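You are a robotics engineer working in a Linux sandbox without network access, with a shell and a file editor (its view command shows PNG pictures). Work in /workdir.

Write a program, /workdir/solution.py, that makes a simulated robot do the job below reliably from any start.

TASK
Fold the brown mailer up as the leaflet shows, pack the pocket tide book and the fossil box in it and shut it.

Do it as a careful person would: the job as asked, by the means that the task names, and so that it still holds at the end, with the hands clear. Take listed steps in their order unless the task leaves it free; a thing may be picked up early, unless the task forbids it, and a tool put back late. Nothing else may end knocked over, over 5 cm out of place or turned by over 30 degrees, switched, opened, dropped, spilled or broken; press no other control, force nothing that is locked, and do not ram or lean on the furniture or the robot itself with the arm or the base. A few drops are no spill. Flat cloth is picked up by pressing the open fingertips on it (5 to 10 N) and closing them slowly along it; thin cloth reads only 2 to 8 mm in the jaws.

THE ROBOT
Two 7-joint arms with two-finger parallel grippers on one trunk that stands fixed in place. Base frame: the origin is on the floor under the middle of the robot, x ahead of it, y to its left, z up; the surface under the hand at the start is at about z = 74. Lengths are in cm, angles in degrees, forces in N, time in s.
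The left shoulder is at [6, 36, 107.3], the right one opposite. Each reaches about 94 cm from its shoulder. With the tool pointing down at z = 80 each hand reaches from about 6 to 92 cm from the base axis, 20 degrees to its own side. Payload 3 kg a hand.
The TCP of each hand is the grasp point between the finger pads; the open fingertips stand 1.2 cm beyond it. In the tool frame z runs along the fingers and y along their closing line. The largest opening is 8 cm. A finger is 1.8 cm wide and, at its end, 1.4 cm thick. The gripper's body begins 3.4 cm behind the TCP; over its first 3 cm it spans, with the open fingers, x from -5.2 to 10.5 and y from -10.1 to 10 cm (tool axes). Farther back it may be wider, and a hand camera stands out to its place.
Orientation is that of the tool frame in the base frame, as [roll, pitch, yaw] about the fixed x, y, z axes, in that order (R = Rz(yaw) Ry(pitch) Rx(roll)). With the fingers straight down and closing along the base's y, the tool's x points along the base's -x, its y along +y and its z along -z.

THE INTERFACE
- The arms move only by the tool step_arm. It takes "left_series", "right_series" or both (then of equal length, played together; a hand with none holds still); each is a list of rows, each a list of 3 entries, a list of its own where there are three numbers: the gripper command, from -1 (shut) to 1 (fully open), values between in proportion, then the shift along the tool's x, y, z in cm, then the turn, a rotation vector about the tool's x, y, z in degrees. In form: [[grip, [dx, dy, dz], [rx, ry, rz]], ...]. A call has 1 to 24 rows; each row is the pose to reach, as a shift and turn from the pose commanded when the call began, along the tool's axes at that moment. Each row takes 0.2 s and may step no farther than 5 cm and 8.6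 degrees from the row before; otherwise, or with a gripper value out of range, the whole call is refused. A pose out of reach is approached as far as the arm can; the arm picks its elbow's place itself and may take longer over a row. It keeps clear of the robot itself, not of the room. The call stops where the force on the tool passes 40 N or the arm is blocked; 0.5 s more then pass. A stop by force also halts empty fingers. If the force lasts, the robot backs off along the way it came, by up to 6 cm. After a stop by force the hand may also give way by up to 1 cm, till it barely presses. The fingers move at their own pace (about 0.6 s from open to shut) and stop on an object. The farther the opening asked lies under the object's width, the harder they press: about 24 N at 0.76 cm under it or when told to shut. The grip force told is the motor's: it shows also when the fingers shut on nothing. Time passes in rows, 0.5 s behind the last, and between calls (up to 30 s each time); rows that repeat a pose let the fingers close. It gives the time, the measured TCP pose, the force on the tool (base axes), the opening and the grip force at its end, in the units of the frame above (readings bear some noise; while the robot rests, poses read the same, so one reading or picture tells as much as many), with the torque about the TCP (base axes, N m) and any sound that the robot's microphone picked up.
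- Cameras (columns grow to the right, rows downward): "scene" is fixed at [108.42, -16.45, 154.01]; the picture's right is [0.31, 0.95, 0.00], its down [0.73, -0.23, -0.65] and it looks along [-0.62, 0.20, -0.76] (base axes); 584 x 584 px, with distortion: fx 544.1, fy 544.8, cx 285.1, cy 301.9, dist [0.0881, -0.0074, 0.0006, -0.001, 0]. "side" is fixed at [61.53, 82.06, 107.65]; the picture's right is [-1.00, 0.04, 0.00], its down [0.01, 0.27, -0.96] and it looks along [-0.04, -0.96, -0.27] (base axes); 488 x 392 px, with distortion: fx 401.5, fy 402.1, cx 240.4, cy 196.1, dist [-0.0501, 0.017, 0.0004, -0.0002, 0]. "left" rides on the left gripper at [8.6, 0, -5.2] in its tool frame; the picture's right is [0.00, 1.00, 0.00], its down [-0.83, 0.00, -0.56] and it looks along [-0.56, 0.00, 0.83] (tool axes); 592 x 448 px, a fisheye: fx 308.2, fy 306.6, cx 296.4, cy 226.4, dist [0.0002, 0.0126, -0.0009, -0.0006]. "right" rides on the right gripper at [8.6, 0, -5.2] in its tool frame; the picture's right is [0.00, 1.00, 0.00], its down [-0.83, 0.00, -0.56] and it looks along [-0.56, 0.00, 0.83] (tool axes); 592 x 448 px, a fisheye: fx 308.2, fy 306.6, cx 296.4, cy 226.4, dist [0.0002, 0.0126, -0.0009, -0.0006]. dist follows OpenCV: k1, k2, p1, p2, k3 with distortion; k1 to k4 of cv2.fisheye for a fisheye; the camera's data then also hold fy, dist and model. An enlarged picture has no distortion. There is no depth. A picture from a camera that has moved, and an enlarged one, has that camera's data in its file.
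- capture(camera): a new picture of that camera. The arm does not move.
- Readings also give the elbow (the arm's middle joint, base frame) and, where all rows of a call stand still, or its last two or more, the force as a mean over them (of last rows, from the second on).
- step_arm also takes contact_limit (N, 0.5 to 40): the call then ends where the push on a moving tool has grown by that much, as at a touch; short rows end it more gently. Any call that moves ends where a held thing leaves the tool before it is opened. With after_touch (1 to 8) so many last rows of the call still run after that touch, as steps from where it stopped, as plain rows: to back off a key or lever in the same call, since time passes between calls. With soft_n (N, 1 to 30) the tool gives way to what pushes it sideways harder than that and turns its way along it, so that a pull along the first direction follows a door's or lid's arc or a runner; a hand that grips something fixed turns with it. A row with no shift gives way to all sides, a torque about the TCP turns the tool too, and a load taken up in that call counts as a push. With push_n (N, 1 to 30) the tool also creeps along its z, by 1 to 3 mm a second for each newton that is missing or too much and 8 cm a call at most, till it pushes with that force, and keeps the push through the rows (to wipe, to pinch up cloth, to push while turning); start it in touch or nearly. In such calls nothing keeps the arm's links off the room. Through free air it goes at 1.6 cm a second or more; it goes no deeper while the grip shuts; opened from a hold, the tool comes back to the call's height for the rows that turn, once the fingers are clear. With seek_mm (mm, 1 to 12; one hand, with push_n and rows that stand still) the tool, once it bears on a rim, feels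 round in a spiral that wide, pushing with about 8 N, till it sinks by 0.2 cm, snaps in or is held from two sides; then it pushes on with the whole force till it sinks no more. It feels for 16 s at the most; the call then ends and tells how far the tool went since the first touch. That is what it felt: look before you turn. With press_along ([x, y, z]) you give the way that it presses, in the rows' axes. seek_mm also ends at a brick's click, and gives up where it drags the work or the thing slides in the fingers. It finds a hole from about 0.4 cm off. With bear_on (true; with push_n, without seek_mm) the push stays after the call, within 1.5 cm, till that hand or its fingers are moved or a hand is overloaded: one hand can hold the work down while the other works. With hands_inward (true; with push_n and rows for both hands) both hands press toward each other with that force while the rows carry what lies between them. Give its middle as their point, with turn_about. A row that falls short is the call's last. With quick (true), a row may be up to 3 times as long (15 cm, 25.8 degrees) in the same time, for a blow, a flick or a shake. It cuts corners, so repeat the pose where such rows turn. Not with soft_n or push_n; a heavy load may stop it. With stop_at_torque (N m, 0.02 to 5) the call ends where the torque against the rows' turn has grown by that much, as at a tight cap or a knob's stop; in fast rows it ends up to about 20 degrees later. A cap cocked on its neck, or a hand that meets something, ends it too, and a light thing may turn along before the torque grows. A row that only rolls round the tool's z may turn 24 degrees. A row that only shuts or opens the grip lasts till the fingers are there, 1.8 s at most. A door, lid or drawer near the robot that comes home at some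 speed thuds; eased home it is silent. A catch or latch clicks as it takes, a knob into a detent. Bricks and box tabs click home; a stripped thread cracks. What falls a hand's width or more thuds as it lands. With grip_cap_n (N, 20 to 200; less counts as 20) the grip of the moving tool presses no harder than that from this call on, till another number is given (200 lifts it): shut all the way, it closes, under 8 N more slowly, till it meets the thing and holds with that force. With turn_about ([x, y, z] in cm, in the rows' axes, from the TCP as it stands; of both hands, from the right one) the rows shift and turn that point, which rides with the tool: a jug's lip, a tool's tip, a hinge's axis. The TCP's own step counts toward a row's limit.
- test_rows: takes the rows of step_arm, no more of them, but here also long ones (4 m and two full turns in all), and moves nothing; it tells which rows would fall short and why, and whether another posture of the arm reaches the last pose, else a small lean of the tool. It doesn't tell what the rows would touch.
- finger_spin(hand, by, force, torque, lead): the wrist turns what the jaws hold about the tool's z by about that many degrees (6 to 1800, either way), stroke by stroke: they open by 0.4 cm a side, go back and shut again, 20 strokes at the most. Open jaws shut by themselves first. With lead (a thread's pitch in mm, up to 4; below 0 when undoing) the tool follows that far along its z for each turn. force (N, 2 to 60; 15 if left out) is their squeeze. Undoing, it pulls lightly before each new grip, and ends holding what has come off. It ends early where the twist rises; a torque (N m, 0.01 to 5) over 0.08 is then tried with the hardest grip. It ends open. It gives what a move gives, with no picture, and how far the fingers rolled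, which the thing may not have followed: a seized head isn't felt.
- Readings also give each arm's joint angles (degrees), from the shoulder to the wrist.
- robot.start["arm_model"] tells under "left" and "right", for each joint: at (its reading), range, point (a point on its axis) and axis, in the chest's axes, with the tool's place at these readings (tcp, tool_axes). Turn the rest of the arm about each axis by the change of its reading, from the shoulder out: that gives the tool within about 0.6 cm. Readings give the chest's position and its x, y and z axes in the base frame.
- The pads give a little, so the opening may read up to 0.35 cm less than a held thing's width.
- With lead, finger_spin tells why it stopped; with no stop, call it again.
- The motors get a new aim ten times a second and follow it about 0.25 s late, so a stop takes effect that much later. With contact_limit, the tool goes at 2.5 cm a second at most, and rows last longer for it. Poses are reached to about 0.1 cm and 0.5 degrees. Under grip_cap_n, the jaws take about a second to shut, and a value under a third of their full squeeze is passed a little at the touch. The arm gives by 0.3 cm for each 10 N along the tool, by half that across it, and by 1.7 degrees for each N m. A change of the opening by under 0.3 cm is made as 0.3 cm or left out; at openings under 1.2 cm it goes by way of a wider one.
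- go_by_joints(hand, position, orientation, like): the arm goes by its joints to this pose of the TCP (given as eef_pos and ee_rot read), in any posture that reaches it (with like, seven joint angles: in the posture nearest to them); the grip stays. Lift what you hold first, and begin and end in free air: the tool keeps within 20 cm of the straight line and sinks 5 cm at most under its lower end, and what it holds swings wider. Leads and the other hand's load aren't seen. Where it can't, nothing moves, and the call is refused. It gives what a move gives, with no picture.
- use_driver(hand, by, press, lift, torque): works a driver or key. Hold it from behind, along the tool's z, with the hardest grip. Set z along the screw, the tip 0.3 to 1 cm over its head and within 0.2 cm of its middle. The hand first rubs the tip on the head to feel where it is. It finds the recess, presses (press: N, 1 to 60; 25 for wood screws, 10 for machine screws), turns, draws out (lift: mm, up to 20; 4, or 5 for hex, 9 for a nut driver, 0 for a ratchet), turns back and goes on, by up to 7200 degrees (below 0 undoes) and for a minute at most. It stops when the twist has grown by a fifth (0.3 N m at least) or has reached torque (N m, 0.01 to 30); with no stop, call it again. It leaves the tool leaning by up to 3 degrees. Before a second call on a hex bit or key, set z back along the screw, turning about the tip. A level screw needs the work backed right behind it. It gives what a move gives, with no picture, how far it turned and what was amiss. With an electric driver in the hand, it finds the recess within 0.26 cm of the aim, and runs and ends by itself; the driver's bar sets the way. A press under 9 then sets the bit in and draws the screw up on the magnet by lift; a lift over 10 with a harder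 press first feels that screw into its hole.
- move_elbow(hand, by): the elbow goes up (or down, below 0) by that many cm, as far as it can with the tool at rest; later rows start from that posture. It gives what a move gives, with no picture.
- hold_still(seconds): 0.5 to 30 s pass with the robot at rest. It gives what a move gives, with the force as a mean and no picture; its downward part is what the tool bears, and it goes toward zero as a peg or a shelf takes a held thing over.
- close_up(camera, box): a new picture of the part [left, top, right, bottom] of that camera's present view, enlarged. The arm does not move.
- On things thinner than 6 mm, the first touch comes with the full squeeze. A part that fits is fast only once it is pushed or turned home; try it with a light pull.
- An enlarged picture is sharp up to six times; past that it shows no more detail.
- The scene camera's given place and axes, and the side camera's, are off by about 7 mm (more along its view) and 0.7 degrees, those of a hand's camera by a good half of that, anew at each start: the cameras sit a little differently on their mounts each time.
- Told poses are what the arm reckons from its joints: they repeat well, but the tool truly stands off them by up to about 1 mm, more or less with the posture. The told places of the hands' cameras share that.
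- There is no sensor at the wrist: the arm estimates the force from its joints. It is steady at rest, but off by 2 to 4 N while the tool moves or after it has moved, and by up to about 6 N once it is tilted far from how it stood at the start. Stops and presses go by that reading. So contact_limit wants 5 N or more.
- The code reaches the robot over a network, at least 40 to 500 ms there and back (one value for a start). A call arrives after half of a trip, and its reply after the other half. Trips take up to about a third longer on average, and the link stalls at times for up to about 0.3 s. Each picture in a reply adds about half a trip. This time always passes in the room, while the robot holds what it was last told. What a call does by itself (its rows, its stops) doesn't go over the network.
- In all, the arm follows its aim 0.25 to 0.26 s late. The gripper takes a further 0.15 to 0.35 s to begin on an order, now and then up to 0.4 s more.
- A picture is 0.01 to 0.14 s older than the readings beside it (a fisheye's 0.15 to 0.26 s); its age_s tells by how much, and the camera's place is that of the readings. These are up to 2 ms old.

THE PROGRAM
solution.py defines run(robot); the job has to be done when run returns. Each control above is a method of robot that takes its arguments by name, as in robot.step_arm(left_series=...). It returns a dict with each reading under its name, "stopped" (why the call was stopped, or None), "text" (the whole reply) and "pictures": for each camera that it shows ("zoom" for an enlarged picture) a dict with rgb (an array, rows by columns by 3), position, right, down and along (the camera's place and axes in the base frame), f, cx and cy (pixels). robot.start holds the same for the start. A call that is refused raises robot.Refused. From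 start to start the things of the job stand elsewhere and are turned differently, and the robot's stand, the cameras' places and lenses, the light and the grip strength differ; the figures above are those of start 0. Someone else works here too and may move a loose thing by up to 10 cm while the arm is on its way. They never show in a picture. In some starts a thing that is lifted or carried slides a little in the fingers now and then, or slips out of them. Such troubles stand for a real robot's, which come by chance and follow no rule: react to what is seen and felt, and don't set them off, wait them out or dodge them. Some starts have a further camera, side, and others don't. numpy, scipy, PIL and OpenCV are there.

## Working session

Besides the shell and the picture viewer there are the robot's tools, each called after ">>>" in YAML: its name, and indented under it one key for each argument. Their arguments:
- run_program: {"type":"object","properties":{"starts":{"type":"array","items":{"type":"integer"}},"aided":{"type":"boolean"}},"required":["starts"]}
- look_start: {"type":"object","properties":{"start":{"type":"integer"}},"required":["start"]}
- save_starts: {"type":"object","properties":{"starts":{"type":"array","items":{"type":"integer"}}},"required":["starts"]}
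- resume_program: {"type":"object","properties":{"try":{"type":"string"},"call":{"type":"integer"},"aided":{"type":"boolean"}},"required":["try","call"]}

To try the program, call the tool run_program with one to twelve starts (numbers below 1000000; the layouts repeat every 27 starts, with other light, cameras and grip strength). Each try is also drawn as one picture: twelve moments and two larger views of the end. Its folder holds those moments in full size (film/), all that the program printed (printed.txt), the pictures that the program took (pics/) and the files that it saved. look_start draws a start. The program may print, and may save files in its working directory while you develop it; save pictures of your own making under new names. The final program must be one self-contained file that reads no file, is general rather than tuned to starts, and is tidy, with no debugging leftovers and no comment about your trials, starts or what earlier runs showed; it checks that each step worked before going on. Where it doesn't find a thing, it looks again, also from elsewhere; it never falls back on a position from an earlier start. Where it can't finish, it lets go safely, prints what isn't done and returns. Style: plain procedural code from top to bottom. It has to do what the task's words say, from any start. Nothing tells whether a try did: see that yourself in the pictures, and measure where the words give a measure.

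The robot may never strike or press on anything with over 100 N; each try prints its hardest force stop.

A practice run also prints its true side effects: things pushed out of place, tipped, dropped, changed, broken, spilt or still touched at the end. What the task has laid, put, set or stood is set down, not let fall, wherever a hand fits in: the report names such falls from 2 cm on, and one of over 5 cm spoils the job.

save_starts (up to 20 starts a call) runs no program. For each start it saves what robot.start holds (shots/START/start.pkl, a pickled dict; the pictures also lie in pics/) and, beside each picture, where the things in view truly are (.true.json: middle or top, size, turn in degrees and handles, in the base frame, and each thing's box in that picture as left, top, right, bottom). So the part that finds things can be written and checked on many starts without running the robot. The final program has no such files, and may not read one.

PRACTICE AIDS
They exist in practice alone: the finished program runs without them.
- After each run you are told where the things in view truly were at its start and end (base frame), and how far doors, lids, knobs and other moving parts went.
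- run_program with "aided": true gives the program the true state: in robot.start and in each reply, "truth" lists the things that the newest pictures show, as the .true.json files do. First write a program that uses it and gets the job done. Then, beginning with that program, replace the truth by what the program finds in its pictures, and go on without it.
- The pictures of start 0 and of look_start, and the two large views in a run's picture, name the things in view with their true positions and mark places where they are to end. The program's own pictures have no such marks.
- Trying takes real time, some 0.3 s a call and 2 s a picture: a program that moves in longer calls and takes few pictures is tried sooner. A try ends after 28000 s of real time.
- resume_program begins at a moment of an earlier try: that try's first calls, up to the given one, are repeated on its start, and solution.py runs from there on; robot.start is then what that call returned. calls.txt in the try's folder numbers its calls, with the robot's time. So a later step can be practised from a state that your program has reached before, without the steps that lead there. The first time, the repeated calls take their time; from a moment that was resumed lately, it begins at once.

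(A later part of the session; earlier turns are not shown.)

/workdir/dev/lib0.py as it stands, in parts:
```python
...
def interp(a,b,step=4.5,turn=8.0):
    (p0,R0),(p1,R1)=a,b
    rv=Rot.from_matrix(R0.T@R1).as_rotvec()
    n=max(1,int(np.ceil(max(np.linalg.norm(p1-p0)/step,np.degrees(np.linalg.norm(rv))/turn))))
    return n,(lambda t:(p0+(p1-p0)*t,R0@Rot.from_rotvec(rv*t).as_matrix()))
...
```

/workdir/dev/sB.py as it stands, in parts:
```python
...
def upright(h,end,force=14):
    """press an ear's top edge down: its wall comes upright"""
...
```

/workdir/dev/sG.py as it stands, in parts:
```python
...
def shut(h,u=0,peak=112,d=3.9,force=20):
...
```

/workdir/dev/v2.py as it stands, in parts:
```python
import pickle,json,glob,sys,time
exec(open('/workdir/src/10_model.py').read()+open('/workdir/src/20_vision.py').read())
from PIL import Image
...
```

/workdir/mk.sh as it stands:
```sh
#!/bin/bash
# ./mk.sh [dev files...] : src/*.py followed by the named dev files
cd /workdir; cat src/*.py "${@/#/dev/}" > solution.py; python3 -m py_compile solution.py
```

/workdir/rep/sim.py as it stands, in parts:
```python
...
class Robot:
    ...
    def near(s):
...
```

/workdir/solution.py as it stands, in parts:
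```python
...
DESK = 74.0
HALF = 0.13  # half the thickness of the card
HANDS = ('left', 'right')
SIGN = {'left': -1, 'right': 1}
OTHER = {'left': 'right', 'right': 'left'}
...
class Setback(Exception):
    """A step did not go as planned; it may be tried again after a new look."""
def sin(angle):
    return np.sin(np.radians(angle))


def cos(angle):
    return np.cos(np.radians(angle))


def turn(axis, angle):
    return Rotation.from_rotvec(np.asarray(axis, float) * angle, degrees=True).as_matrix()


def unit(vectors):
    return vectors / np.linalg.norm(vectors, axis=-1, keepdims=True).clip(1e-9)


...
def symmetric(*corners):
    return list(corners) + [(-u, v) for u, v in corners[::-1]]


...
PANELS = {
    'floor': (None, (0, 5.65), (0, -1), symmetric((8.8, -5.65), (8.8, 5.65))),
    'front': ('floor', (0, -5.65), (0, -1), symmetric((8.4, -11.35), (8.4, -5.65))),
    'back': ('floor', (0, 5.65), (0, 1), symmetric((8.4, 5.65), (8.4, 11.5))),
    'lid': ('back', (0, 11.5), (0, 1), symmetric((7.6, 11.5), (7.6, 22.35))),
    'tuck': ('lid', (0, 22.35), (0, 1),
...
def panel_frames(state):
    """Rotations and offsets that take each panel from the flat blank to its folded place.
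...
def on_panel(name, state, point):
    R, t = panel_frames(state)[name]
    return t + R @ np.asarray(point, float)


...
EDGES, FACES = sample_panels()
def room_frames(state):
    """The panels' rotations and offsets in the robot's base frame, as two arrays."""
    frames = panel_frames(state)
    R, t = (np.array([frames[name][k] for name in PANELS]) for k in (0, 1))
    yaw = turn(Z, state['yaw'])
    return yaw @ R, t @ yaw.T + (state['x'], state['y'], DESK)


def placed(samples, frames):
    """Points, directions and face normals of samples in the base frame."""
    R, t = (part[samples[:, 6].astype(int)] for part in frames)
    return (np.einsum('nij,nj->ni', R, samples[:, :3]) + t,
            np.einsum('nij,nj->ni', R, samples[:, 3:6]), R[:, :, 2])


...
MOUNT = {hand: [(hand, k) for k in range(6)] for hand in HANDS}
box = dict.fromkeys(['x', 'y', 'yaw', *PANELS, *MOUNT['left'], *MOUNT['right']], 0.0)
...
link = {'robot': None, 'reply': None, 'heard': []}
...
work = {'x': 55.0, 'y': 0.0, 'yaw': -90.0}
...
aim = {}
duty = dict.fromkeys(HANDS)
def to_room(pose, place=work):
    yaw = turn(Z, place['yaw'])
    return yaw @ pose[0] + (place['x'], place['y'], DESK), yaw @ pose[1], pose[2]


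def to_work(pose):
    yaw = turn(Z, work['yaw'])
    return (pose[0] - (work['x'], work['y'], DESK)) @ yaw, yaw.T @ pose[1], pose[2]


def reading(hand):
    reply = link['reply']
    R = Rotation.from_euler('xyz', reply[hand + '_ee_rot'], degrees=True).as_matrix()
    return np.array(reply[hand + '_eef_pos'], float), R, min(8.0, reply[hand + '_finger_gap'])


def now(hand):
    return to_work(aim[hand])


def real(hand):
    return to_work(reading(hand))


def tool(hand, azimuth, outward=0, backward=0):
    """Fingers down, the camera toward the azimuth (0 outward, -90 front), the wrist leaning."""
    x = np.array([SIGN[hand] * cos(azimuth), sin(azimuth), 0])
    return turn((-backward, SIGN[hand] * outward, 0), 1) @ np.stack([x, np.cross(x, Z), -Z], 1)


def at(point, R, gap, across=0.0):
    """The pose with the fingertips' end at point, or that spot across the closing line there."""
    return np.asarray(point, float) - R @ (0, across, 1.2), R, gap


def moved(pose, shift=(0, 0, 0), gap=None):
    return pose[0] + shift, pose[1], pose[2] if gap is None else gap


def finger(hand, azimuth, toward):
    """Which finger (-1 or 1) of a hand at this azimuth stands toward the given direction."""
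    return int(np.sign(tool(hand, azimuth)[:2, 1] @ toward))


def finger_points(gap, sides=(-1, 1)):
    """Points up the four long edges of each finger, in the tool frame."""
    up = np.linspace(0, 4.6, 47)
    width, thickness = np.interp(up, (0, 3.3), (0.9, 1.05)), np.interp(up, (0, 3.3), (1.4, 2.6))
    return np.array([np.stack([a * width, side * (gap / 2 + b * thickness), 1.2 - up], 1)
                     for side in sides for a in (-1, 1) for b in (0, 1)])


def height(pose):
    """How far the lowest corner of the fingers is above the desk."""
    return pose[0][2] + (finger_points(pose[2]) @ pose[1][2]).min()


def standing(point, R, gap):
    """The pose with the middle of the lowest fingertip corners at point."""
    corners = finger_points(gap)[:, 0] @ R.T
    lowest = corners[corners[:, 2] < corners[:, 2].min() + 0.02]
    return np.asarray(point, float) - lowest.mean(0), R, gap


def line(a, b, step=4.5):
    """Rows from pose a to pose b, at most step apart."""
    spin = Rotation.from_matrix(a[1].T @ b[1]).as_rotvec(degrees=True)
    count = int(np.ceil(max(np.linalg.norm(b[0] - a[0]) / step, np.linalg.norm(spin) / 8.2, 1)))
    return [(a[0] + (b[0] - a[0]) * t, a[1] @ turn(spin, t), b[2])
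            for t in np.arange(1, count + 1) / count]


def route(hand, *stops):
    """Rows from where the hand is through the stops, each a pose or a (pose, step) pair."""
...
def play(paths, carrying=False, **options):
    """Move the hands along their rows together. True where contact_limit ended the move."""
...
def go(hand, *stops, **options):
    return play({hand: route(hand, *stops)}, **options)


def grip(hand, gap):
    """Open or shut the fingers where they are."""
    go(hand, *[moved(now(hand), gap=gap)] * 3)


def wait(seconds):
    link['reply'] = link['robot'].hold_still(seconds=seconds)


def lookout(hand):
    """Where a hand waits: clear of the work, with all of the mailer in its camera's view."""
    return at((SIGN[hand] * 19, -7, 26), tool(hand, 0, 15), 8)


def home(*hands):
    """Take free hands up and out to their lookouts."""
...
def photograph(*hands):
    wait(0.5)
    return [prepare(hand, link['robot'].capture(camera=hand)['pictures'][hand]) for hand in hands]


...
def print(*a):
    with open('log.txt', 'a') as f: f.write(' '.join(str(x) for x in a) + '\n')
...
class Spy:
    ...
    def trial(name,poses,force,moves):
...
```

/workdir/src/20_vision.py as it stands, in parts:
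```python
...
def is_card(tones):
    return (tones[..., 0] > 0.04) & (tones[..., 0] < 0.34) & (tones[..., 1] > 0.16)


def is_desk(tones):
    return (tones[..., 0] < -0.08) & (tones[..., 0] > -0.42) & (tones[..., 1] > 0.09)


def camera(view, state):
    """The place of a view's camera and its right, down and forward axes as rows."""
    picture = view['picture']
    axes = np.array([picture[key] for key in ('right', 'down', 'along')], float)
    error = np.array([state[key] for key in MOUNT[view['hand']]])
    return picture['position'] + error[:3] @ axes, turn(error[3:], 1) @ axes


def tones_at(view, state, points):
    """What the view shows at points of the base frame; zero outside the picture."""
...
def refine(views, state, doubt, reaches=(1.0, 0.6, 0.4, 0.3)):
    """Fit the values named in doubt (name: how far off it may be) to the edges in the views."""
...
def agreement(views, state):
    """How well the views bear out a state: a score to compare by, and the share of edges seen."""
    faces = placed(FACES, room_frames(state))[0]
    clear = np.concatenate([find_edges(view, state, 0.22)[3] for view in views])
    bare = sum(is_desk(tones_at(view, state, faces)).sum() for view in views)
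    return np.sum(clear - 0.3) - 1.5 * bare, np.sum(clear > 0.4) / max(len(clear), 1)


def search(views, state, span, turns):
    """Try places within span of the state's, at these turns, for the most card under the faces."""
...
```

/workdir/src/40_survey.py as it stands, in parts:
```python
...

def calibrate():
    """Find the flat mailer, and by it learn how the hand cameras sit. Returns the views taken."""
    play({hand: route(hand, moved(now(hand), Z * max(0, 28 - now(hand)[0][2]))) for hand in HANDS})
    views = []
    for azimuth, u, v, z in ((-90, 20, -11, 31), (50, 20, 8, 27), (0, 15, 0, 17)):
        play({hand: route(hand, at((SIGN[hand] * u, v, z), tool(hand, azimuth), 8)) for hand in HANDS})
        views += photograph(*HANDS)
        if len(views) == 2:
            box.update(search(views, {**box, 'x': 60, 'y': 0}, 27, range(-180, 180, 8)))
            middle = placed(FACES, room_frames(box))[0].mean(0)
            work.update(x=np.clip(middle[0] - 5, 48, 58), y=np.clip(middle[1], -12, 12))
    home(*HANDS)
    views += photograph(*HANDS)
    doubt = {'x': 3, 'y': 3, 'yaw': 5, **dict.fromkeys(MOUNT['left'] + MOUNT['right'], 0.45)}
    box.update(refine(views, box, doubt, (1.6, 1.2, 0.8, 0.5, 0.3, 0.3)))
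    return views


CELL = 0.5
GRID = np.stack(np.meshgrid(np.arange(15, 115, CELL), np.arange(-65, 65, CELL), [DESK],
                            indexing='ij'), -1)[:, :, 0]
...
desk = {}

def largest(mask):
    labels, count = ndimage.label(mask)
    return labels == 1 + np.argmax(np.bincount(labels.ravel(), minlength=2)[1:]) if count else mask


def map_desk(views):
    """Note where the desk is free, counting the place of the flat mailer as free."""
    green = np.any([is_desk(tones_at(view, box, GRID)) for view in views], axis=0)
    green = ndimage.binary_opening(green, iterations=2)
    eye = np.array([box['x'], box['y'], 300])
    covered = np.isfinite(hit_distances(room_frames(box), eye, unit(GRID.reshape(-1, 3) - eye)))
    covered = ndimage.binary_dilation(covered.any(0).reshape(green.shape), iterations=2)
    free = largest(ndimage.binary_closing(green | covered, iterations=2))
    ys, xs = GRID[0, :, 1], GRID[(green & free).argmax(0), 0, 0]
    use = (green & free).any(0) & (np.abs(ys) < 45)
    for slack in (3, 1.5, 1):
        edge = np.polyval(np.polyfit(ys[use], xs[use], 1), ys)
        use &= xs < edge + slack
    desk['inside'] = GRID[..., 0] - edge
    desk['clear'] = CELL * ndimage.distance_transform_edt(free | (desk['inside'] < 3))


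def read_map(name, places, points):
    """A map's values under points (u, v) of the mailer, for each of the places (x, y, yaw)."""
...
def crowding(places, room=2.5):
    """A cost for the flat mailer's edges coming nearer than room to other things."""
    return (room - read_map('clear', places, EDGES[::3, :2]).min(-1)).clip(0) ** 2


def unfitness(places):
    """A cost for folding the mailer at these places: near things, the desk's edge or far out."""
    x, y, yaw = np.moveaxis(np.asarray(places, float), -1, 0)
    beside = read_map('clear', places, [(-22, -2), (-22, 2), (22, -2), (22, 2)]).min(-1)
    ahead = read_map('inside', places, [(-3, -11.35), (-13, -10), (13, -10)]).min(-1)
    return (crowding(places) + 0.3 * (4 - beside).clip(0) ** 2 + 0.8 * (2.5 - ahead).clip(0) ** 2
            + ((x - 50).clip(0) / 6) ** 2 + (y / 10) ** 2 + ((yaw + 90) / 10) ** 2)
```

```bash
cd /workdir; cat >> src/20_vision.py <<'E'


def fit(views, state, loose):
    """Bring a state up to date. Each loose crease, or tuple of creases, may be at any angle."""
    groups = [group if isinstance(group, tuple) else (group,) for group in loose]
    doubt = {'x': 0.8, 'y': 0.8, 'yaw': 2.5, **dict.fromkeys(PANELS, 1.5), 'floor': 0.3}
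    state = refine(views, state, doubt, (0.7, 0.4))
    for group in groups:
        angles = np.arange(0, 36, 1.5) if 'floor' in group else state[group[0]] + np.arange(-99, 100, 3)
        trials = [{**state, **dict.fromkeys(group, angle)} for angle in angles if -40 < angle < 150]
        state = max(trials, key=lambda trial: agreement(views, trial)[0]
                    - abs(trial[group[0]] - state[group[0]]) / 15)
        doubt.update(dict.fromkeys(group, 5))
    return refine(views, state, doubt, (0.5, 0.4, 0.3))


# name: (the hand that packs it, length, width)
GOODS = {'tide book': ('left', 7.6, 5.2), 'fossil box': ('right', 6.6, 4.8)}
GOODS_HEIGHT, BOARD_HEIGHT = 1.7, 0.8


def has_colour(name, tones):
    if name == 'tide book':
        return (tones[..., 0] < -0.33) & (tones[..., 1] < 0.1) & (tones[..., 1] > -0.14)
    return (tones[..., 0] > 0.45) & (tones[..., 1] < 0.2) & (tones[..., 2] > 3.2)


def spot_goods(name, view, near, span, base):
    """Middle, yaw and base height of a thing in a view, within span of near; None if not seen."""
    _, length, width = GOODS[name]
    steps = np.arange(-span, span, 0.1)
    plane = np.stack(np.meshgrid(near[0] + steps, near[1] + steps, [DESK + base + GOODS_HEIGHT],
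                                 indexing='ij'), -1)[:, :, 0]
    mask = ndimage.binary_opening(has_colour(name, tones_at(view, box, plane)), iterations=1)
    points = plane[largest(ndimage.binary_closing(mask, iterations=4))][:, :2]
    if len(points) < 300:
        return None
    corners = cv2.boxPoints(cv2.minAreaRect(points.astype(np.float32)))
    sides = sorted([corners[1] - corners[0], corners[2] - corners[1]], key=np.linalg.norm)[::-1]
    if np.abs(np.linalg.norm(sides, axis=1) - (length, width)).max() > 2:
        return None
    axes, middle = unit(np.array(sides, float)), corners.mean(0).astype(float)
    for axis, size in zip(axes, (length, width)):
        away = axis * np.sign(axis @ (middle - camera(view, box)[0][:2]))
        middle += away * (np.percentile(points @ away, 99.7) - size / 2 - middle @ away)
    ring = [middle + (a * (length / 2 + 1), b * (width / 2 + 1)) @ axes
            for a in (-1, -0.5, 0, 0.5, 1) for b in (-1, -0.5, 0, 0.5, 1) if 1 in (abs(a), abs(b))]
    around = tones_at(view, box, np.array([(x, y, DESK) for x, y in ring]))
    low = np.mean(is_desk(around) | is_card(around)) > 0.75
    return (*middle, np.degrees(np.arctan2(axes[0, 1], axes[0, 0])), 0.0 if low else BOARD_HEIGHT)
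E
python3 - <<'E'
s=open('/workdir/src/40_survey.py').read()
a=s.index('def largest(mask)'); b=s.index('def map_desk')
f=s[a:b]; s=s[:a]+s[b:]
open('/workdir/src/40_survey.py','w').write(s)
v=open('/workdir/src/20_vision.py').read()
v=v.replace("def camera(view, state):",f+"def camera(view, state):")
open('/workdir/src/20_vision.py','w').write(v)
E
cat >> src/40_survey.py <<'E'


def mailer_place():
    return np.array([box['x'], box['y'], box['yaw']])


def best_place():
    places = np.stack(np.meshgrid(np.arange(44, 68, 0.5), np.arange(-16, 17, 1.0),
                                  np.arange(-104, -75, 2.0)), -1).reshape(-1, 3)
    return places[unfitness(places).argmin()]


def lies_well():
    return unfitness(mailer_place()) < unfitness(best_place()) + 1.5


def follow_mailer():
    """Lay the work frame on the mailer, or only near it while that lies askew."""
    work.update(x=box['x'], y=box['y'], yaw=box['yaw'])
    if abs(box['yaw'] + 90) > 30:
        middle = placed(FACES, room_frames(box))[0].mean(0)
        work.update(x=np.clip(middle[0] - 4, 48, 60), y=np.clip(middle[1], -12, 12), yaw=-90.0)


def look(*loose):
    """Look at the mailer from the lookouts. Returns how far it lies from where it was thought."""
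    views = photograph(*[hand for hand in HANDS if duty[hand] == 'looking'])
    state = fit(views, box, loose)
    score, share = agreement(views, state)
    if share < 0.6:
        other = fit(views, search(views, box, 13.5, range(-48, 49, 6)), loose)
        if agreement(views, other)[0] > score + 5:
            state, share = other, agreement(views, other)[1]
    if share < 0.3:
        raise Setback('the mailer is not to be seen')
    shift = np.hypot(state['x'] - box['x'], state['y'] - box['y']) + abs(state['yaw'] - box['yaw']) / 6
    box.update(state, yaw=(state['yaw'] + 270) % 360 - 270)
    follow_mailer()
    return shift


def confirm():
    """Just before a touch: make sure that the mailer is still where it was."""
    if look() > 1:
        raise Setback('the mailer has been moved')


# ------------------------------------------------------------------ laying the blank square

PRESS_SPOTS = np.array(symmetric((4.5, 25.2), (10.5, 17.5), (11.5, 8), (19.3, 3), (19.3, -3),
                                 (11.5, -8), (5, -9.5)))


def plan_slide(goal):
    """Places for the blank on its way to the goal: to an open spot, round on it, and on."""
    start = mailer_place()
    spots = np.stack(np.meshgrid(np.arange(46, 72, 1.5), np.arange(-16, 17, 1.5)), -1).reshape(-1, 2)
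    spots = spots[read_map('inside', np.c_[spots, 0 * spots[:, 0]], [(0, 0)])[:, 0] > 8]
    swing = goal[2] - start[2]
    ways = []
    for total in (swing, swing - np.copysign(360, swing))[:1 + (abs(swing) > 120)]:
        yaws = start[2] + np.linspace(0, total, 31)
        middles = np.stack([-4.5 * sin(yaws), 4.5 * cos(yaws)], 1)
        for spot in spots:
            spin = np.c_[spot - middles, yaws]
            ways.append(np.r_[np.linspace(start, spin[0], 10, endpoint=False), spin[:-1],
                              np.linspace(spin[-1], (*goal[:2], yaws[-1]), 11)])
    ways = np.array(ways)
    lengths = np.linalg.norm(np.diff(ways, axis=1) * (1, 1, 0.35), axis=2)
    return ways[np.sum(lengths * (1 + 2 * crowding(ways[:, 1:], 2)), axis=1).argmin()]


def slide_blank():
    """One stroke: both hands press lightly on far ends of the blank and take it along."""
    way = plan_slide(best_place())
    way = way[np.abs(way[:, 2] - way[0, 2]) < 40]
    middle_yaw = (way[0, 2] + way[-1, 2]) / 2
    spots = PRESS_SPOTS[read_map('inside', way, PRESS_SPOTS).min(0) > -1]
    leftward = spots @ (sin(middle_yaw), cos(middle_yaw))
    spot = {'left': spots[leftward.argmax()], 'right': spots[leftward.argmin()]}

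    def pose(hand, place, z):
        R = turn(Z, -90 - middle_yaw) @ tool(hand, -90, 0, -8)
        return to_work(to_room(standing((*spot[hand], z), R, 0), dict(zip(('x', 'y', 'yaw'), place))))

    play({hand: route(hand, pose(hand, way[0], 9)) for hand in HANDS})
    duty.update(left='working', right='working')
    play({hand: route(hand, (pose(hand, way[0], 0.7), 1.3), (pose(hand, way[0], 0.1), 0.12))
          for hand in HANDS})
    lengths = np.r_[0, np.linalg.norm(np.diff(way, axis=0) * (1, 1, 0.37), axis=1).cumsum()]
    marks = np.linspace(0, lengths[-1], int(lengths[-1] / 0.6) + 3)
    way = np.transpose([np.interp(marks, lengths, column) for column in way.T])
    play({hand: [pose(hand, place, 0.1) for place in way] for hand in HANDS})
    play({hand: route(hand, (pose(hand, way[-1], 1), 0.5), pose(hand, way[-1], 9)) for hand in HANDS})
    box.update(zip(('x', 'y', 'yaw'), way[0] + 0.9 * (way[-1] - way[0])))
    follow_mailer()
    home(*HANDS)
    box.update(search(photograph(*HANDS), box, 6, range(-18, 19, 6)))
E
cat > src/50_fold.py <<'E'


# ------------------------------------------------------------------ folding

def behind(panel, state, point, out, R, gap, overlap, side):
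    """The pose with a finger on the back of a panel, reaching overlap past its edge at point."""
    Q, t = panel_frames({**state, 'floor': 0})[panel]
    out = np.array([*out, 0.0])
    along = np.cross(Z, out)
    corners = finger_points(gap, side) @ (Q.T @ R).T
    shift = -overlap - (corners[:, 0] @ out).min()
    under = corners[corners @ out + shift <= 0]
    top = under[:, 2].max()
    touch = np.average(under @ along, weights=np.exp((under[:, 2] - top) / 0.3))
    return t + Q @ (np.array([*point, 0.0]) + out * shift - along * touch - Z * top), R, gap


def folder(hand, crease, panel, out, side, keys):
    """A function that gives the rows in which a finger leads a crease from one angle to another.

    The finger (side) lies behind the panel at the edge that faces out. Each key is: angle, u and
    v of the touch, overlap, finger gap, and the tool's azimuth, outward and backward lean.
    """
    keys, state = np.array(keys, float), dict(box)

    def rows(start, end):
        poses = []
        for angle in np.linspace(start, end, int(np.ceil(abs(end - start) / 5)) + 1):
            u, v, most, gap, *lean = (np.interp(angle, keys[:, 0], key) for key in keys.T[1:])
            for overlap in np.linspace(most, 0.05, 20):
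                pose = behind(panel, {**state, crease: angle}, (u, v), out, tool(hand, *lean), gap,
                              overlap, side)
                if height(pose) > 0.2:
                    break
            poses.append(pose)
        return poses
    return rows


def hold_down(hand, u, v, R, force):
    """Press the blank on the desk with both fingertips."""
    pose = standing((u, v, 2 * HALF), R, 8)
    duty[hand] = 'working'
    go(hand, moved(pose, 9 * Z))
    if duty[OTHER[hand]] == 'looking':
        confirm()
    go(hand, (moved(pose, 0.4 * Z), 1.3), (moved(pose, -Z * force / 28), 0.12))


def hold_flap(hand):
    """Hold the blank by the side flap, unless the hand does so already."""
    if duty[hand] != 'holding the flap':
        hold_down(hand, SIGN[hand] * 16.5, 0, tool(hand, 0, 20), 28)
        duty[hand] = 'holding the flap'
        look()


def release(hand):
    """Lift a hand off the blank and take it to its lookout."""
    if duty[hand] != 'looking':
        go(hand, (moved(now(hand), 6 * Z), 2))
        home(hand)


def pry(hand):
    """With the lid held down, lift the front edge by a fingertip, so that the back crease bends."""
    R, radius, bite = tool(hand, 0, 0, -2.5), 17.0, 0.35
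    across = 4 * finger(hand, 0, (0, -1))

    def pose(v, z):
        return at((-3, v, z), R, 8, across)

    def tip():
        return real(hand)[0] + real(hand)[1] @ (0, across, 1.2)

    duty[hand] = 'working'
    go(hand, pose(-12.05, 10), pose(-12.05, 3), (pose(-12.05, 0.45), 1.3), pose(-12.05, 0.45),
       (pose(-12.05, -0.11), 0.09))
    z = tip()[2] - 0.03
    go(hand, pose(-12.05, z), (pose(-11.05, z), 0.14))
    crease = tip()[1] + radius + bite - 0.1

    def arc(angle, push):
        return pose(crease - (radius - push) * cos(angle) + (z - HALF) * sin(angle),
                    HALF + (radius - push) * sin(angle) + (z - HALF) * cos(angle))

    go(hand, (arc(0, bite), 0.2), arc(0, bite),
       *[arc(angle, bite + min(0.15, angle / 90)) for angle in np.linspace(0, 48, 18)[1:]])
    play({hand: [arc(48, push) for push in (0.17, -0.17, -0.8, -1.4)]})
    home(hand)


def raise_front():
    """Get a finger under the front wall and stand the wall up."""
    hold_down('right', 4, 12, tool('right', 0, 24), 22)
    if box['back'] < 12:
        pry('left')
        box['back'] = 20
    box['floor'] = box['back']
    look(('floor', 'back'))
    tilt = box['floor']
    if tilt < 12:
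        raise Setback('the front edge slipped off the finger')
    fold = folder('left', 'front', 'front', (0, -1), [finger('left', 0, (0, -1))],
                  [(25, -4, -11.35, 1.0, 8, 0, 0, -28), (60, -4, -11.35, 1.4, 6, 0, 0, -20),
                   (100, -4, -11.35, 1.4, 4, 0, 0, -10)])
    # The angle of the wall at which the slanting finger just touches the raised front edge.
    ahead = 17 * cos(tilt + 28) - 11.4 * cos(28)
    first = np.clip(np.degrees(np.arccos(np.clip(ahead / 5.7, -1, 1))) - 28, 20, 35)
    pose = fold(first, first)[0]
    duty['left'] = 'working'
    go('left', moved(pose, (0, -2.5, 8)), (moved(pose, (0, -2.5, 0)), 1.5), (pose, 0.6))
    press = standing((4.5, 5.7, 2 * HALF), tool('right', 0, 24), 8)
    go('right', moved(now('right'), 3 * Z), moved(press, 3 * Z), (moved(press, 0.4 * Z), 1.3),
       (moved(press, -0.86 * Z), 0.12))
    box.update(floor=0, front=50)
    play({'left': fold(first, 98) + fold(98, 98) * 3 + fold(98, 40)})
    go('left', moved(now('left'), -V), (moved(now('left'), (0, -1, 6)), 2))
    go('right', (moved(now('right'), 6 * Z), 2))
    home(*HANDS)


def raise_back():
    """Stand the back wall up, with a finger under the side of the tuck flap."""
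    hold_down('right', 9.5, -3, tool('right', -90), 22)
    box['floor'] = 0
    look('back')
    fold = folder('left', 'back', 'tuck', (-1, 0), [finger('left', -45, (-1, 0))],
                  [(5, -7.1, 24, 1.6, 8, -70, 40, 0), (45, -7.1, 24, 2.0, 8, -50, 40, 0),
                   (100, -7.1, 24, 2.2, 8, -20, 40, 0)])
    first = box['back'] - 2
    pose = fold(first, first)[0]
    duty['left'] = 'working'
    go('left', moved(pose, (-5, -6, 12)), moved(pose, (-3, 0, 7)), (moved(pose, -3 * U), 1.5), (pose, 0.6))
    box['back'] = 47
    play({'left': fold(first, 95) + fold(95, 95) * 3 + fold(95, 42)})
    go('left', moved(now('left'), -4 * U), moved(now('left'), (-9, -4, 5)))
    go('right', (moved(now('right'), 6 * Z), 2))
    home(*HANDS)


def dwell(hand):
    """Bring the hand itself, not just its aim, to the end of a fold, and let the crease set."""
    goal = now(hand)[0]
    for _ in range(3):
        missing = goal - real(hand)[0]
        go(hand, (moved(now(hand), missing * min(1.2, 0.5 / (np.linalg.norm(missing) + 1e-6))), 0.15))
    wait(10)


def overbend_front():
    """Bend the front wall far over, so that it springs back to upright."""
    hold_flap('right')
    fold = folder('left', 'front', 'front', (0, -1), [finger('left', 0, (0, -1))],
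                  [(60, 4, -11.35, 1.0, 6, 0, 0, -15), (110, 4, -11.35, 2.6, 4, 0, 0, 0),
                   (130, 4, -11.35, 1.8, 4, 0, 0, 0), (160, 4, -11.35, 1.5, 4, 0, 0, 0)])
    first, top = box['front'], 149
    pose = fold(first, first)[0]
    duty['left'] = 'working'
    go('left', moved(pose, (-4, -3, 12)), moved(pose, (0, -2, 8)), (moved(pose, -2 * V), 1.5), (pose, 0.6))
    box.update({'front': 89, 'left front ear': -15, 'right front ear': -15})
    play({'left': fold(first, top)})
    dwell('left')
    play({'left': fold(top, 75)})
    go('left', moved(now('left'), -V), (moved(now('left'), (0, -1, 6)), 2))
    home('left')


def overbend_back():
    """Lay the lid far over the front, so that the back wall springs back to upright."""
    hold_flap('right')
    fold = folder('left', 'back', 'tuck', (0, 1), (-1, 1),
                  [(40, -2, 27.45, 2, 3, 90, 10, 0), (100, -2, 27.45, 2, 3, 90, 10, 10),
                   (106, 0, 27.45, 2, 3, 90, 5, 25), (114, 2, 27.45, 12, 3, 90, 0, 20),
                   (135, 2, 27.45, 17.5, 3, 90, 0, 15), (160, 2, 27.45, 18, 3, 90, 0, 0)])
    first, top = box['back'], 149
    pose = fold(first, first)[0]
    duty['left'] = 'working'
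    go('left', moved(pose, (-14, 2, 6)), moved(pose, (0, 2, 6)), (moved(pose, 2 * V), 1.5), (pose, 0.6))
    box.update({'back': 91, 'left back ear': -23, 'right back ear': -23})
    play({'left': fold(first, top)})
    dwell('left')
    play({'left': fold(top, 114)})
    pose = now('left')
    go('left', moved(pose, 4 * V), moved(pose, (0, 12, 4)), moved(pose, (-22, 12, 4)))
    home('left')


def fold_ear(hand, end):
    """Turn an ear of the front or back wall in, over the floor."""
    s, name = SIGN[hand], f'{hand} {end} ear'
    release(hand)
    hold_flap(OTHER[hand])
    if end == 'front':
        fold = folder(hand, name, name, (0, -1), [finger(hand, -160, (0, -1))],
                      [(-25, s * 12.4, -11, 3.2, 5, -170, 0, -10), (0, s * 12.4, -11, 3.2, 4.5, -160, 0, -10),
                       (80, s * 12.6, -11, 3.2, 2, -90, 0, -5), (180, s * 12.6, -11, 3.2, 2, -90, 0, 0)])
        off, above = -1.3 * V, 7 * Z
    else:
        fold = folder(hand, name, name, (0, 1), [finger(hand, 0, (0, 1))],
                      [(0, s * 13.7, 11, 2.9, 7.5, 12, 31, 0), (20, s * 13.0, 11, 2.9, 6, 5, 31, 0),
                       (60, s * 12.6, 11, 2.7, 3.5, -45, 16, -14), (105, s * 12.6, 11, 2.4, 3, -90, 0, -8)])
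        off, above = V, np.array([s * 6, 0, 3])
    first = box[name]
    pose = fold(first, first)[0]
    duty[hand] = 'working'
    go(hand, moved(pose, off + above + (s * 3, 0, 4)), moved(pose, off + above), (moved(pose, off), 1.5),
       (pose, 0.6))
    box[name] = 90
    play({hand: fold(first, 175) + fold(175, 175) * 5 + fold(175, 80)})
    go(hand, moved(now(hand), s * 0.7 * U), (moved(now(hand), (s * 0.7, 0, 7)), 2))
    home(hand)


def right_wall(end):
    """Press down on the top edge of an ear: its wall comes upright."""
    hand, t = 'left', -1 if end == 'front' else 1
    release(OTHER[hand])
    R = tool(hand, -90, 0, -27 if end == 'back' else 0)

    def edge(angle):
        point = on_panel(f'{hand} {end} ear', {**box, end: angle}, (-11.0, t * 11.15, HALF))
        return standing(point - t * 0.3 * V, R, 0)

    first, last = edge(box[end]), edge(91)
    duty[hand] = 'working'
    go(hand, moved(first, (-8, -4, 8)), moved(first, (0, -1, 4)))
    confirm()
    box[end] = 89
    go(hand, (moved(first, 0.8 * Z), 1.5), (first, 0.4), (last, 0.25), (moved(last, -0.55 * Z), 0.15))
    wait(1)
    go(hand, (moved(last, (0, -1.5, 5)), 1.5))
    home(hand)


def hold_wall(hand):
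    """Pinch the front wall, unless the hand does so already, and hold it upright."""
    if duty[hand] == 'holding the wall':
        return
    s, R = SIGN[hand], tool(hand, 0, 32)

    def pose(angle, gap):
        return at((s * 5.2, -5.65 - 4.3 * cos(angle) / sin(angle), 4.3), R, gap)

    first = pose(box['front'], 3)
    duty[hand] = 'working'
    go(hand, moved(first, (s * 4, 0, 7)))
    confirm()
    go(hand, (moved(first, (s * 1.5, 0, 2.5)), 2.5), (first, 1.2))
    grip(hand, 0)
    go(hand, (pose(87, 0), 0.3), (moved(pose(87, 0), -0.53 * Z), 0.15))
    duty[hand] = 'holding the wall'
    if not 0.1 < real(hand)[2] < 0.8:
        raise Setback('the fingers missed the front wall')
    look('front')


def let_go(hand):
    """Undo a pinch and draw the fingers off along their own line."""
    if duty[hand] == 'looking':
        return
    pose = (real(hand)[0], now(hand)[1], now(hand)[2])
    go(hand, (pose, 0.3))
    grip(hand, 3)
    go(hand, (moved(pose, -6 * pose[1][:, 2], 3), 2))
    home(hand)


def raise_side(hand):
    """Tip the box, so that a finger gets under a side flap, and stand that flap up."""
    other, s = OTHER[hand], SIGN[hand]
    let_go(hand)
    hold_wall(other)
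    pivot = 8.9 if box[other + ' outer'] > 80 else 21
    tipping, axis = np.degrees(5.3 / (21 + pivot)), -s * pivot * U
    held, slack = now(other), real(other)[0][2] - now(other)[0][2]

    def tipped(share):
        Q = turn(-s * V, tipping * share)
        return axis + Q @ (held[0] - axis) + Z * slack * min(1, share * 4), Q @ held[1], 0

    def pose(u, z, lean=30):
        return at((s * u, -0.4, z), tool(hand, -90, lean), 5, 2.5 * finger(hand, -90, (s, 0)))

    def edge(angle, overlap, slack=0.0):
        return pose(8.8 + 12.2 * cos(angle) - overlap * sin(30) + slack,
                    HALF + 12.2 * sin(angle) - overlap * cos(30))

    shares, under = np.linspace(0, 1, 9), pose(20.3, 2.9)
    duty[hand] = 'working'
    go(hand, moved(under, (s * 3, 0, 8)), (moved(under, s * 3 * U), 1.5))
    play({other: [tipped(share) for share in shares]})
    go(hand, (under, 0.6), (edge(24, 2.5, 0.35), 0.6))
    box[hand + ' outer'] = 47
    play({other: [tipped(1 - share) for share in shares],
          hand: [edge(24 + 6 * share, 2.5 - 0.4 * share, 0.35 * (1 - share)) for share in shares]})
    play({hand: [edge(angle, np.interp(angle, (30, 60), (2.1, 1.6))) for angle in np.linspace(30, 60, 8)]
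          + [pose(8.93 + 10.4 * cos(angle), HALF + 10.4 * sin(angle), min(30, 92 - angle))
             for angle in np.linspace(62, 94, 7)]})
    wait(1)
    go(hand, (moved(now(hand), (s * 2, 0, 3.5)), 1), (moved(now(hand), (s * 8, 0, 3.5)), 2))
    home(hand)


def clicks():
    return sum(sound.count('click') for sound in link['heard'])


def roll_side(hand):
    """Roll the inner wall over the ears and push it down till its tabs click into the floor."""
    s, R, before = SIGN[hand], tool(hand, -90), clicks()
    let_go(hand)
    hold_wall(OTHER[hand])

    def pushing(angle):
        return at((s * (8.8 + 9.9 * cos(angle)), -0.4, 9.9 * sin(angle)),
                  tool(hand, -90, np.interp(angle, (60, 100), (25, 0))), 4,
                  3.4 * finger(hand, -90, (-s, 0)))

    def rolling(u, z, gap):
        return at((s * (u + gap / 2), -0.4, z), R, gap)

    first = box[hand + ' outer']
    pose = pushing(first - 3)
    duty[hand] = 'working'
    go(hand, moved(pose, (s * 2.5, 0, 6)), (moved(pose, s * 2.5 * U), 1.5), (pose, 0.8))
    box.update({hand + ' outer': 90, hand + ' top': 82, hand + ' inner': 97})
    play({hand: [pushing(angle) for angle in np.linspace(first, 104, 12)]})
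    go(hand, *[(rolling(*key), 0.4) for key in ((7.0, 9.2, 4), (6.3, 8.3, 4), (5.9, 7.3, 4), (5.7, 6.4, 4),
                                                (5.7, 3.4, 4), (5.7, 1.8, 3.5))])
    for key in ((6.2, 1.8, 3.0), (6.7, 1.9, 2.4), (7.2, 2.0, 1.8), (7.7, 2.1, 1.2), (8.42, 2.3, 0)):
        go(hand, *[rolling(*key)] * 3)
    for z in (1.0, 0.7, 0.45, 0.2, 0.0):
        go(hand, (rolling(8.42, z, 0), 0.15))
        if clicks() >= before + 2 and z < 0.5:
            break
    let_go(hand)
    let_go(OTHER[hand])
E
cat > src/60_pack.py <<'E'


# ------------------------------------------------------------------ packing

# Where each of the goods was last seen: x, y, yaw and the height of what it lies on.
goods = {}


def note_goods(views):
    """Note roughly where the views show the goods."""
    for name in GOODS:
        votes = sum(has_colour(name, tones_at(view, box, GRID + 2.4 * Z)).astype(float) for view in views)
        votes = ndimage.gaussian_filter(votes * (desk['inside'] > 0), 4)
        if votes.max() > 0.15:
            goods[name] = (*GRID.reshape(-1, 3)[votes.argmax(), :2], 0.0, BOARD_HEIGHT)


def goods_place(name):
    return to_work((np.array([*goods[name][:2], DESK]), np.eye(3), 8))[0]


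def is_packed(name):
    return name in goods and (np.abs(goods_place(name)[:2]) < (6, 3.2)).all()


def over_goods(name, z, gap):
    """The pose over a thing, with the fingers across its width."""
    hand = GOODS[name][0]
    yaw = goods[name][2] - work['yaw']
    azimuth = ((yaw if hand == 'right' else 180 - yaw) + 135) % 180 - 135
    return at(goods_place(name) + z * Z, tool(hand, azimuth), gap)


def take_aim(name):
    """Hover over a thing till the hand's camera shows it right under the fingers."""
    hand = GOODS[name][0]
    for _ in range(5):
        if name in goods:
            duty[hand] = 'working'
            go(hand, over_goods(name, 14, 8))
            old, view = goods[name], photograph(hand)[0]
            new = spot_goods(name, view, old, 16, old[3])
            if new:
                goods[name] = spot_goods(name, view, new, 7, new[3]) or new
                if np.hypot(*np.subtract(new, old)[:2]) < 1.2 and abs(sin(new[2] - old[2])) < sin(10):
                    return
                continue
            del goods[name]
            home(hand)
        note_goods(photograph(*HANDS))
        if name not in goods:
            note_goods(look_around())
    raise Setback(f'the {name} is not to be seen')


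def pack(name):
    """Lay one of the goods into its half of the box."""
    hand, _, width = GOODS[name]
    s, R = SIGN[hand], tool(hand, -90)
    take_aim(name)
    if is_packed(name):
        return home(hand)
    z = goods[name][3] + 0.65
    go(hand, (over_goods(name, 4, 8), 2.5), (over_goods(name, z, 8), 1))
    grip(hand, 0)

    def inside(z, gap=0.0, inward=0.0):
        return at((s * (2.8 - inward), 0, z), R, gap)

    def check_grip():
        if abs(real(hand)[2] - width) > 0.6:
            raise Setback(f'the {name} is not in the fingers')

    check_grip()
    duty[hand] = 'carrying'
    go(hand, (over_goods(name, 4.5, 0), 1.5), (at((s * 25, -2, 4.5), R, 0), 3), carrying=True)
    look()
    go(hand, (at((s * 16, -2, 8.3), R, 0), 3), (moved(inside(8.3), -1.5 * V), 3), inside(8.3),
       (inside(2.4), 1), carrying=True)
    check_grip()
    go(hand, (inside(1.3), 0.2), carrying=True, contact_limit=6)
    z, gap = real(hand)[0][2] - 1.1, width + 0.7
    go(hand, inside(z), *[inside(z, gap, 0.3)] * 3, (inside(z + 2, gap, 0.5), 0.7),
       (inside(9, gap, 0.5), 2), moved(inside(12, gap), -3 * V), moved(inside(12, 8), -3 * V))
    duty[hand] = 'working'
    goods[name] = spot_goods(name, photograph(hand)[0], (box['x'], box['y']), 14, 2 * HALF) or goods[name]
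    home(hand)


# ------------------------------------------------------------------ shutting

def hold_side(hand):
    """Pinch the front end of a side wall, unless the hand does so already."""
    if duty[hand] == 'holding the side':
        return
    s, R = SIGN[hand], tool(hand, -90, 0, -18)

    def pose(z, gap):
        return at((s * 8.45, -3.6 - (z - 4) * 0.33, z), R, gap)

    duty[hand] = 'working'
    go(hand, moved(pose(8, 3), (s * 3, -2, 3)))
    confirm()
    go(hand, pose(8, 3), (pose(4, 3), 1.3))
    grip(hand, 0)
    go(hand, (moved(pose(4, 0), -0.3 * Z), 0.15))
    duty[hand] = 'holding the side'
    if not 0.6 < real(hand)[2] < 1.5:
        raise Setback('the fingers missed the side wall')
    look()


def fold_wing(hand):
    """Bend a wing of the lid far over, so that it springs back square to the lid."""
    s, name = SIGN[hand], hand + ' wing'
    let_go(hand)
    hold_side(OTHER[hand])
    fold = folder(hand, name, name, (s, 0), [finger(hand, 0, (0, -1))],
                  [(angle, s * 12.58, 16.7, overlap, gap, 0, 75, 0) for angle, overlap, gap in (
                      (60, 1.3, 6), (90, 1.5, 5), (105, 1.3, 4.2), (120, 1.3, 3.7), (140, 1.3, 2.85),
                      (160, 1.3, 1.75), (175, 1.3, 0.8))])
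    first, top = box[name], 166
    pose = fold(first, first)[0]
    duty[hand] = 'working'
    go(hand, moved(pose, (s * 7, 1.5, 5)), moved(pose, (s * 6, 1.5, 2)), (moved(pose, 1.5 * V), 1.5), (pose, 0.6))
    box[name] = 91
    play({hand: fold(first, top) + fold(top, top) * 6 + fold(top, 85)})
    go(hand, (moved(now(hand), s * 3 * U), 1.5), moved(now(hand), (s * 9, 0, 3)))
    home(hand)


def crease_tuck():
    """Pinch the tuck flap and start its crease."""
    hand = 'right'
    hold_side(OTHER[hand])

    def pose(angle, up, gap):
        Q, t = panel_frames({**box, 'tuck': angle})['tuck']
        return at(t + Q @ (2, 22.35 + up, HALF), Q @ turn(U, -90) @ tool(hand, 0), gap)

    first = box['tuck']
    duty[hand] = 'working'
    go(hand, moved(pose(first, 8, 4), 12 * U), pose(first, 8, 4), (pose(first, 2.2, 4), 1.5))
    grip(hand, 0)
    play({hand: [pose(angle, 2.2, 0) for angle in (*np.linspace(first, 40, 12), 40, 40, 33, 26, 19)]})
    grip(hand, 4)
    go(hand, (pose(19, 7, 4), 2))
    box['tuck'] = 17
    home(hand)
    let_go(OTHER[hand])


def shut_lid():
    """Fold the tuck flap under, lead it and the wings into the box, and press the lid home."""
    hand, bend, arm = 'right', 112, 3.9
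    let_go(OTHER[hand])
    front = finger(hand, 0, (0, -1))

    def point(panel, lid, tuck, v, z=0.0, back=90):
        return on_panel(panel, {**box, 'back': back, 'lid': lid, 'tuck': tuck}, (0, v, z))

    def on_edge(lid, tuck, back):
        across = front * (3.5 + np.interp(tuck, (20, 75), (0.7, 1.1)))
        return at(point('tuck', lid, tuck, 27.45, HALF, back) + HALF * Z, tool(hand, 0), 7, across)

    def astride(lid, tuck, loose=0.0):
        tip = point('tuck', lid, tuck, 22.35 + arm)
        span = point('lid', lid, tuck, 22.35 - arm) - tip
        gap = np.linalg.norm(span) + loose
        return at(tip, tool(hand, 0, 0, np.degrees(np.arctan2(-span[2], span[1]))), gap, front * gap / 2)

    def on_lid(lid, lean, gap):
        return at(point('lid', lid, 0, 22.35 - arm), tool(hand, 0, 0, lean), gap, -front * gap / 2)

    first = np.array([box['lid'], box['tuck'], box['back']])
    pose = on_edge(*first)
    duty[hand] = 'working'
    go(hand, moved(pose, (10, 0, 5)), moved(pose, 4 * Z))
    confirm()
    box.update(lid=90, tuck=90)
    go(hand, (moved(pose, 0.6 * Z), 1.2), (pose, 0.3))
    play({hand: [on_edge(*angles) for angles in np.linspace(first, (8, 84, 90), 18)]})
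    play({hand: [astride(*key) for key in np.linspace((10, 90, 1.5), (12, bend, 0), 8)]})
    play({hand: [astride(lid, bend) for lid in np.linspace(12, 69, 22)]})
    lean, gap = 21 - bend / 2, now(hand)[2]
    play({hand: [on_lid(*key) for key in np.linspace((69, lean, gap), (72, lean, gap + 2), 6)]})
    play({hand: [on_lid(*key) for key in np.linspace((72, lean, gap + 2), (90, 0, 8), 12)]})
    pose = now(hand)
    go(hand, (moved(pose, -0.8 * Z), 0.15))
    wait(10)
    go(hand, (moved(pose, 5 * Z), 0.6))
    home(hand)
E
cat > src/70_run.py <<'E'


# ------------------------------------------------------------------ the job

def back_off():
    """Take both hands off the work, from wherever they were stopped."""
    for hand in sorted(HANDS, key=lambda hand: duty[hand] != 'working'):
        if duty[hand] == 'looking':
            continue
        pose = (real(hand)[0], now(hand)[1], max(now(hand)[2], min(8, real(hand)[2] + 1.5)))
        go(hand, (pose, 0.5), pose, pose, (moved(pose, -7 * pose[1][:, 2]), 1.5))
        home(hand)


def achieve(what, done, loose, act, *args, tries=3):
    """Act, look, and try again if need be, till done() holds."""
    for _ in range(tries):
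        if done():
            return
        try:
            act(*args)
        except Setback as setback:
            print(f'{what}: {setback}')
            back_off()
        look(*loose)
    if not done():
        raise Setback(f'could not {what}')


def fold_up():
    achieve('lay the blank square', lies_well, [], slide_blank, tries=10)
    achieve('raise the front wall', lambda: box['front'] > 30, ['front', 'back', 'floor'], raise_front, tries=5)
    achieve('raise the back wall', lambda: box['back'] > 35, ['back', 'front', 'floor'], raise_back)
    achieve('set the front wall upright', lambda: box['front'] > 78,
            ['front', 'left front ear'], overbend_front)
    achieve('set the back wall upright', lambda: box['back'] > 78,
            ['back', 'left back ear'], overbend_back)
    for hand in HANDS:
        for end in ('back', 'front'):
            name = f'{hand} {end} ear'
            release(hand)
            look(name)
            achieve(f'fold the {name} in', lambda: box[name] > 75, [end, name], fold_ear, hand, end)
    release('left')
    look('back', 'front')
    for end in ('back', 'front'):
        achieve(f'right the {end} wall', lambda: box[end] > 84, [end], right_wall, end)
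    for hand in HANDS:
        before = clicks()
        achieve(f'raise the {hand} side', lambda: box[hand + ' outer'] > 30, [hand + ' outer'], raise_side, hand)
        achieve(f'lock the {hand} side', lambda: clicks() > before and box[hand + ' outer'] > 85,
                [hand + ' outer', 'back'], roll_side, hand)


def pack_and_shut():
    for name in GOODS:
        achieve(f'pack the {name}', lambda: is_packed(name), [], pack, name, tries=5)
    for hand in HANDS:
        name = hand + ' wing'
        achieve(f'fold the {name}', lambda: box[name] > 84, [name], fold_wing, hand)
    achieve('crease the tuck flap', lambda: box['tuck'] > 10, ['tuck'], crease_tuck)
    achieve('shut the lid', lambda: box['lid'] > 85, ['lid'], shut_lid)


def run(robot):
    link.update(robot=robot, reply=robot.start)
    aim.update({hand: reading(hand) for hand in HANDS})
    try:
        take_stock()
        fold_up()
        pack_and_shut()
        print('The mailer is folded, packed and shut.')
    except Setback as setback:
        print(f'The job is not done: {setback}.')
        back_off()
E
python3 - <<'E'
s=open('/workdir/src/40_survey.py').read()
a=s.index('def calibrate()'); b=s.index('CELL = 0.5')
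s=s[:a]+'''def look_around():
    """Pictures of the desk from three more places for each hand, and from the lookouts."""
    views = []
    for azimuth, u, v, z in ((-90, 20, -11, 31), (50, 22, 8, 28), (-30, 24, -2, 24)):
        play({hand: route(hand, at((SIGN[hand] * u, v, z), tool(hand, azimuth), 8)) for hand in HANDS})
        views += photograph(*HANDS)
    home(*HANDS)
    return views + photograph(*HANDS)


'''+s[b:]
s=s.replace("def confirm():",'''def take_stock():
    """Find the blank, learn by it how the hand cameras sit, and map the desk and the goods."""
    play({hand: route(hand, moved(now(hand), Z * max(0, 28 - now(hand)[0][2]))) for hand in HANDS})
    doubt = {'x': 3, 'y': 3, 'yaw': 5, **dict.fromkeys(MOUNT['left'] + MOUNT['right'], 0.45)}
    for shift in (0, 8, -16):
        work['y'] += shift
        views = look_around()
        found = search(views[::3], {**box, 'x': 60, 'y': 0}, 27, range(-270, 90, 8))
        found = refine(views, found, doubt, (1.6, 1.2, 0.8, 0.5, 0.3, 0.3))
        if agreement(views, found)[1] > 0.75:
            box.update(found)
            map_desk(views)
            note_goods(views)
            follow_mailer()
            return home(*HANDS)
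    raise Setback('the blank is not to be seen')


def confirm():''')
open('/workdir/src/40_survey.py','w').write(s)
E
./mk.sh; wc -l solution.py
```

```text
1273 solution.py
```

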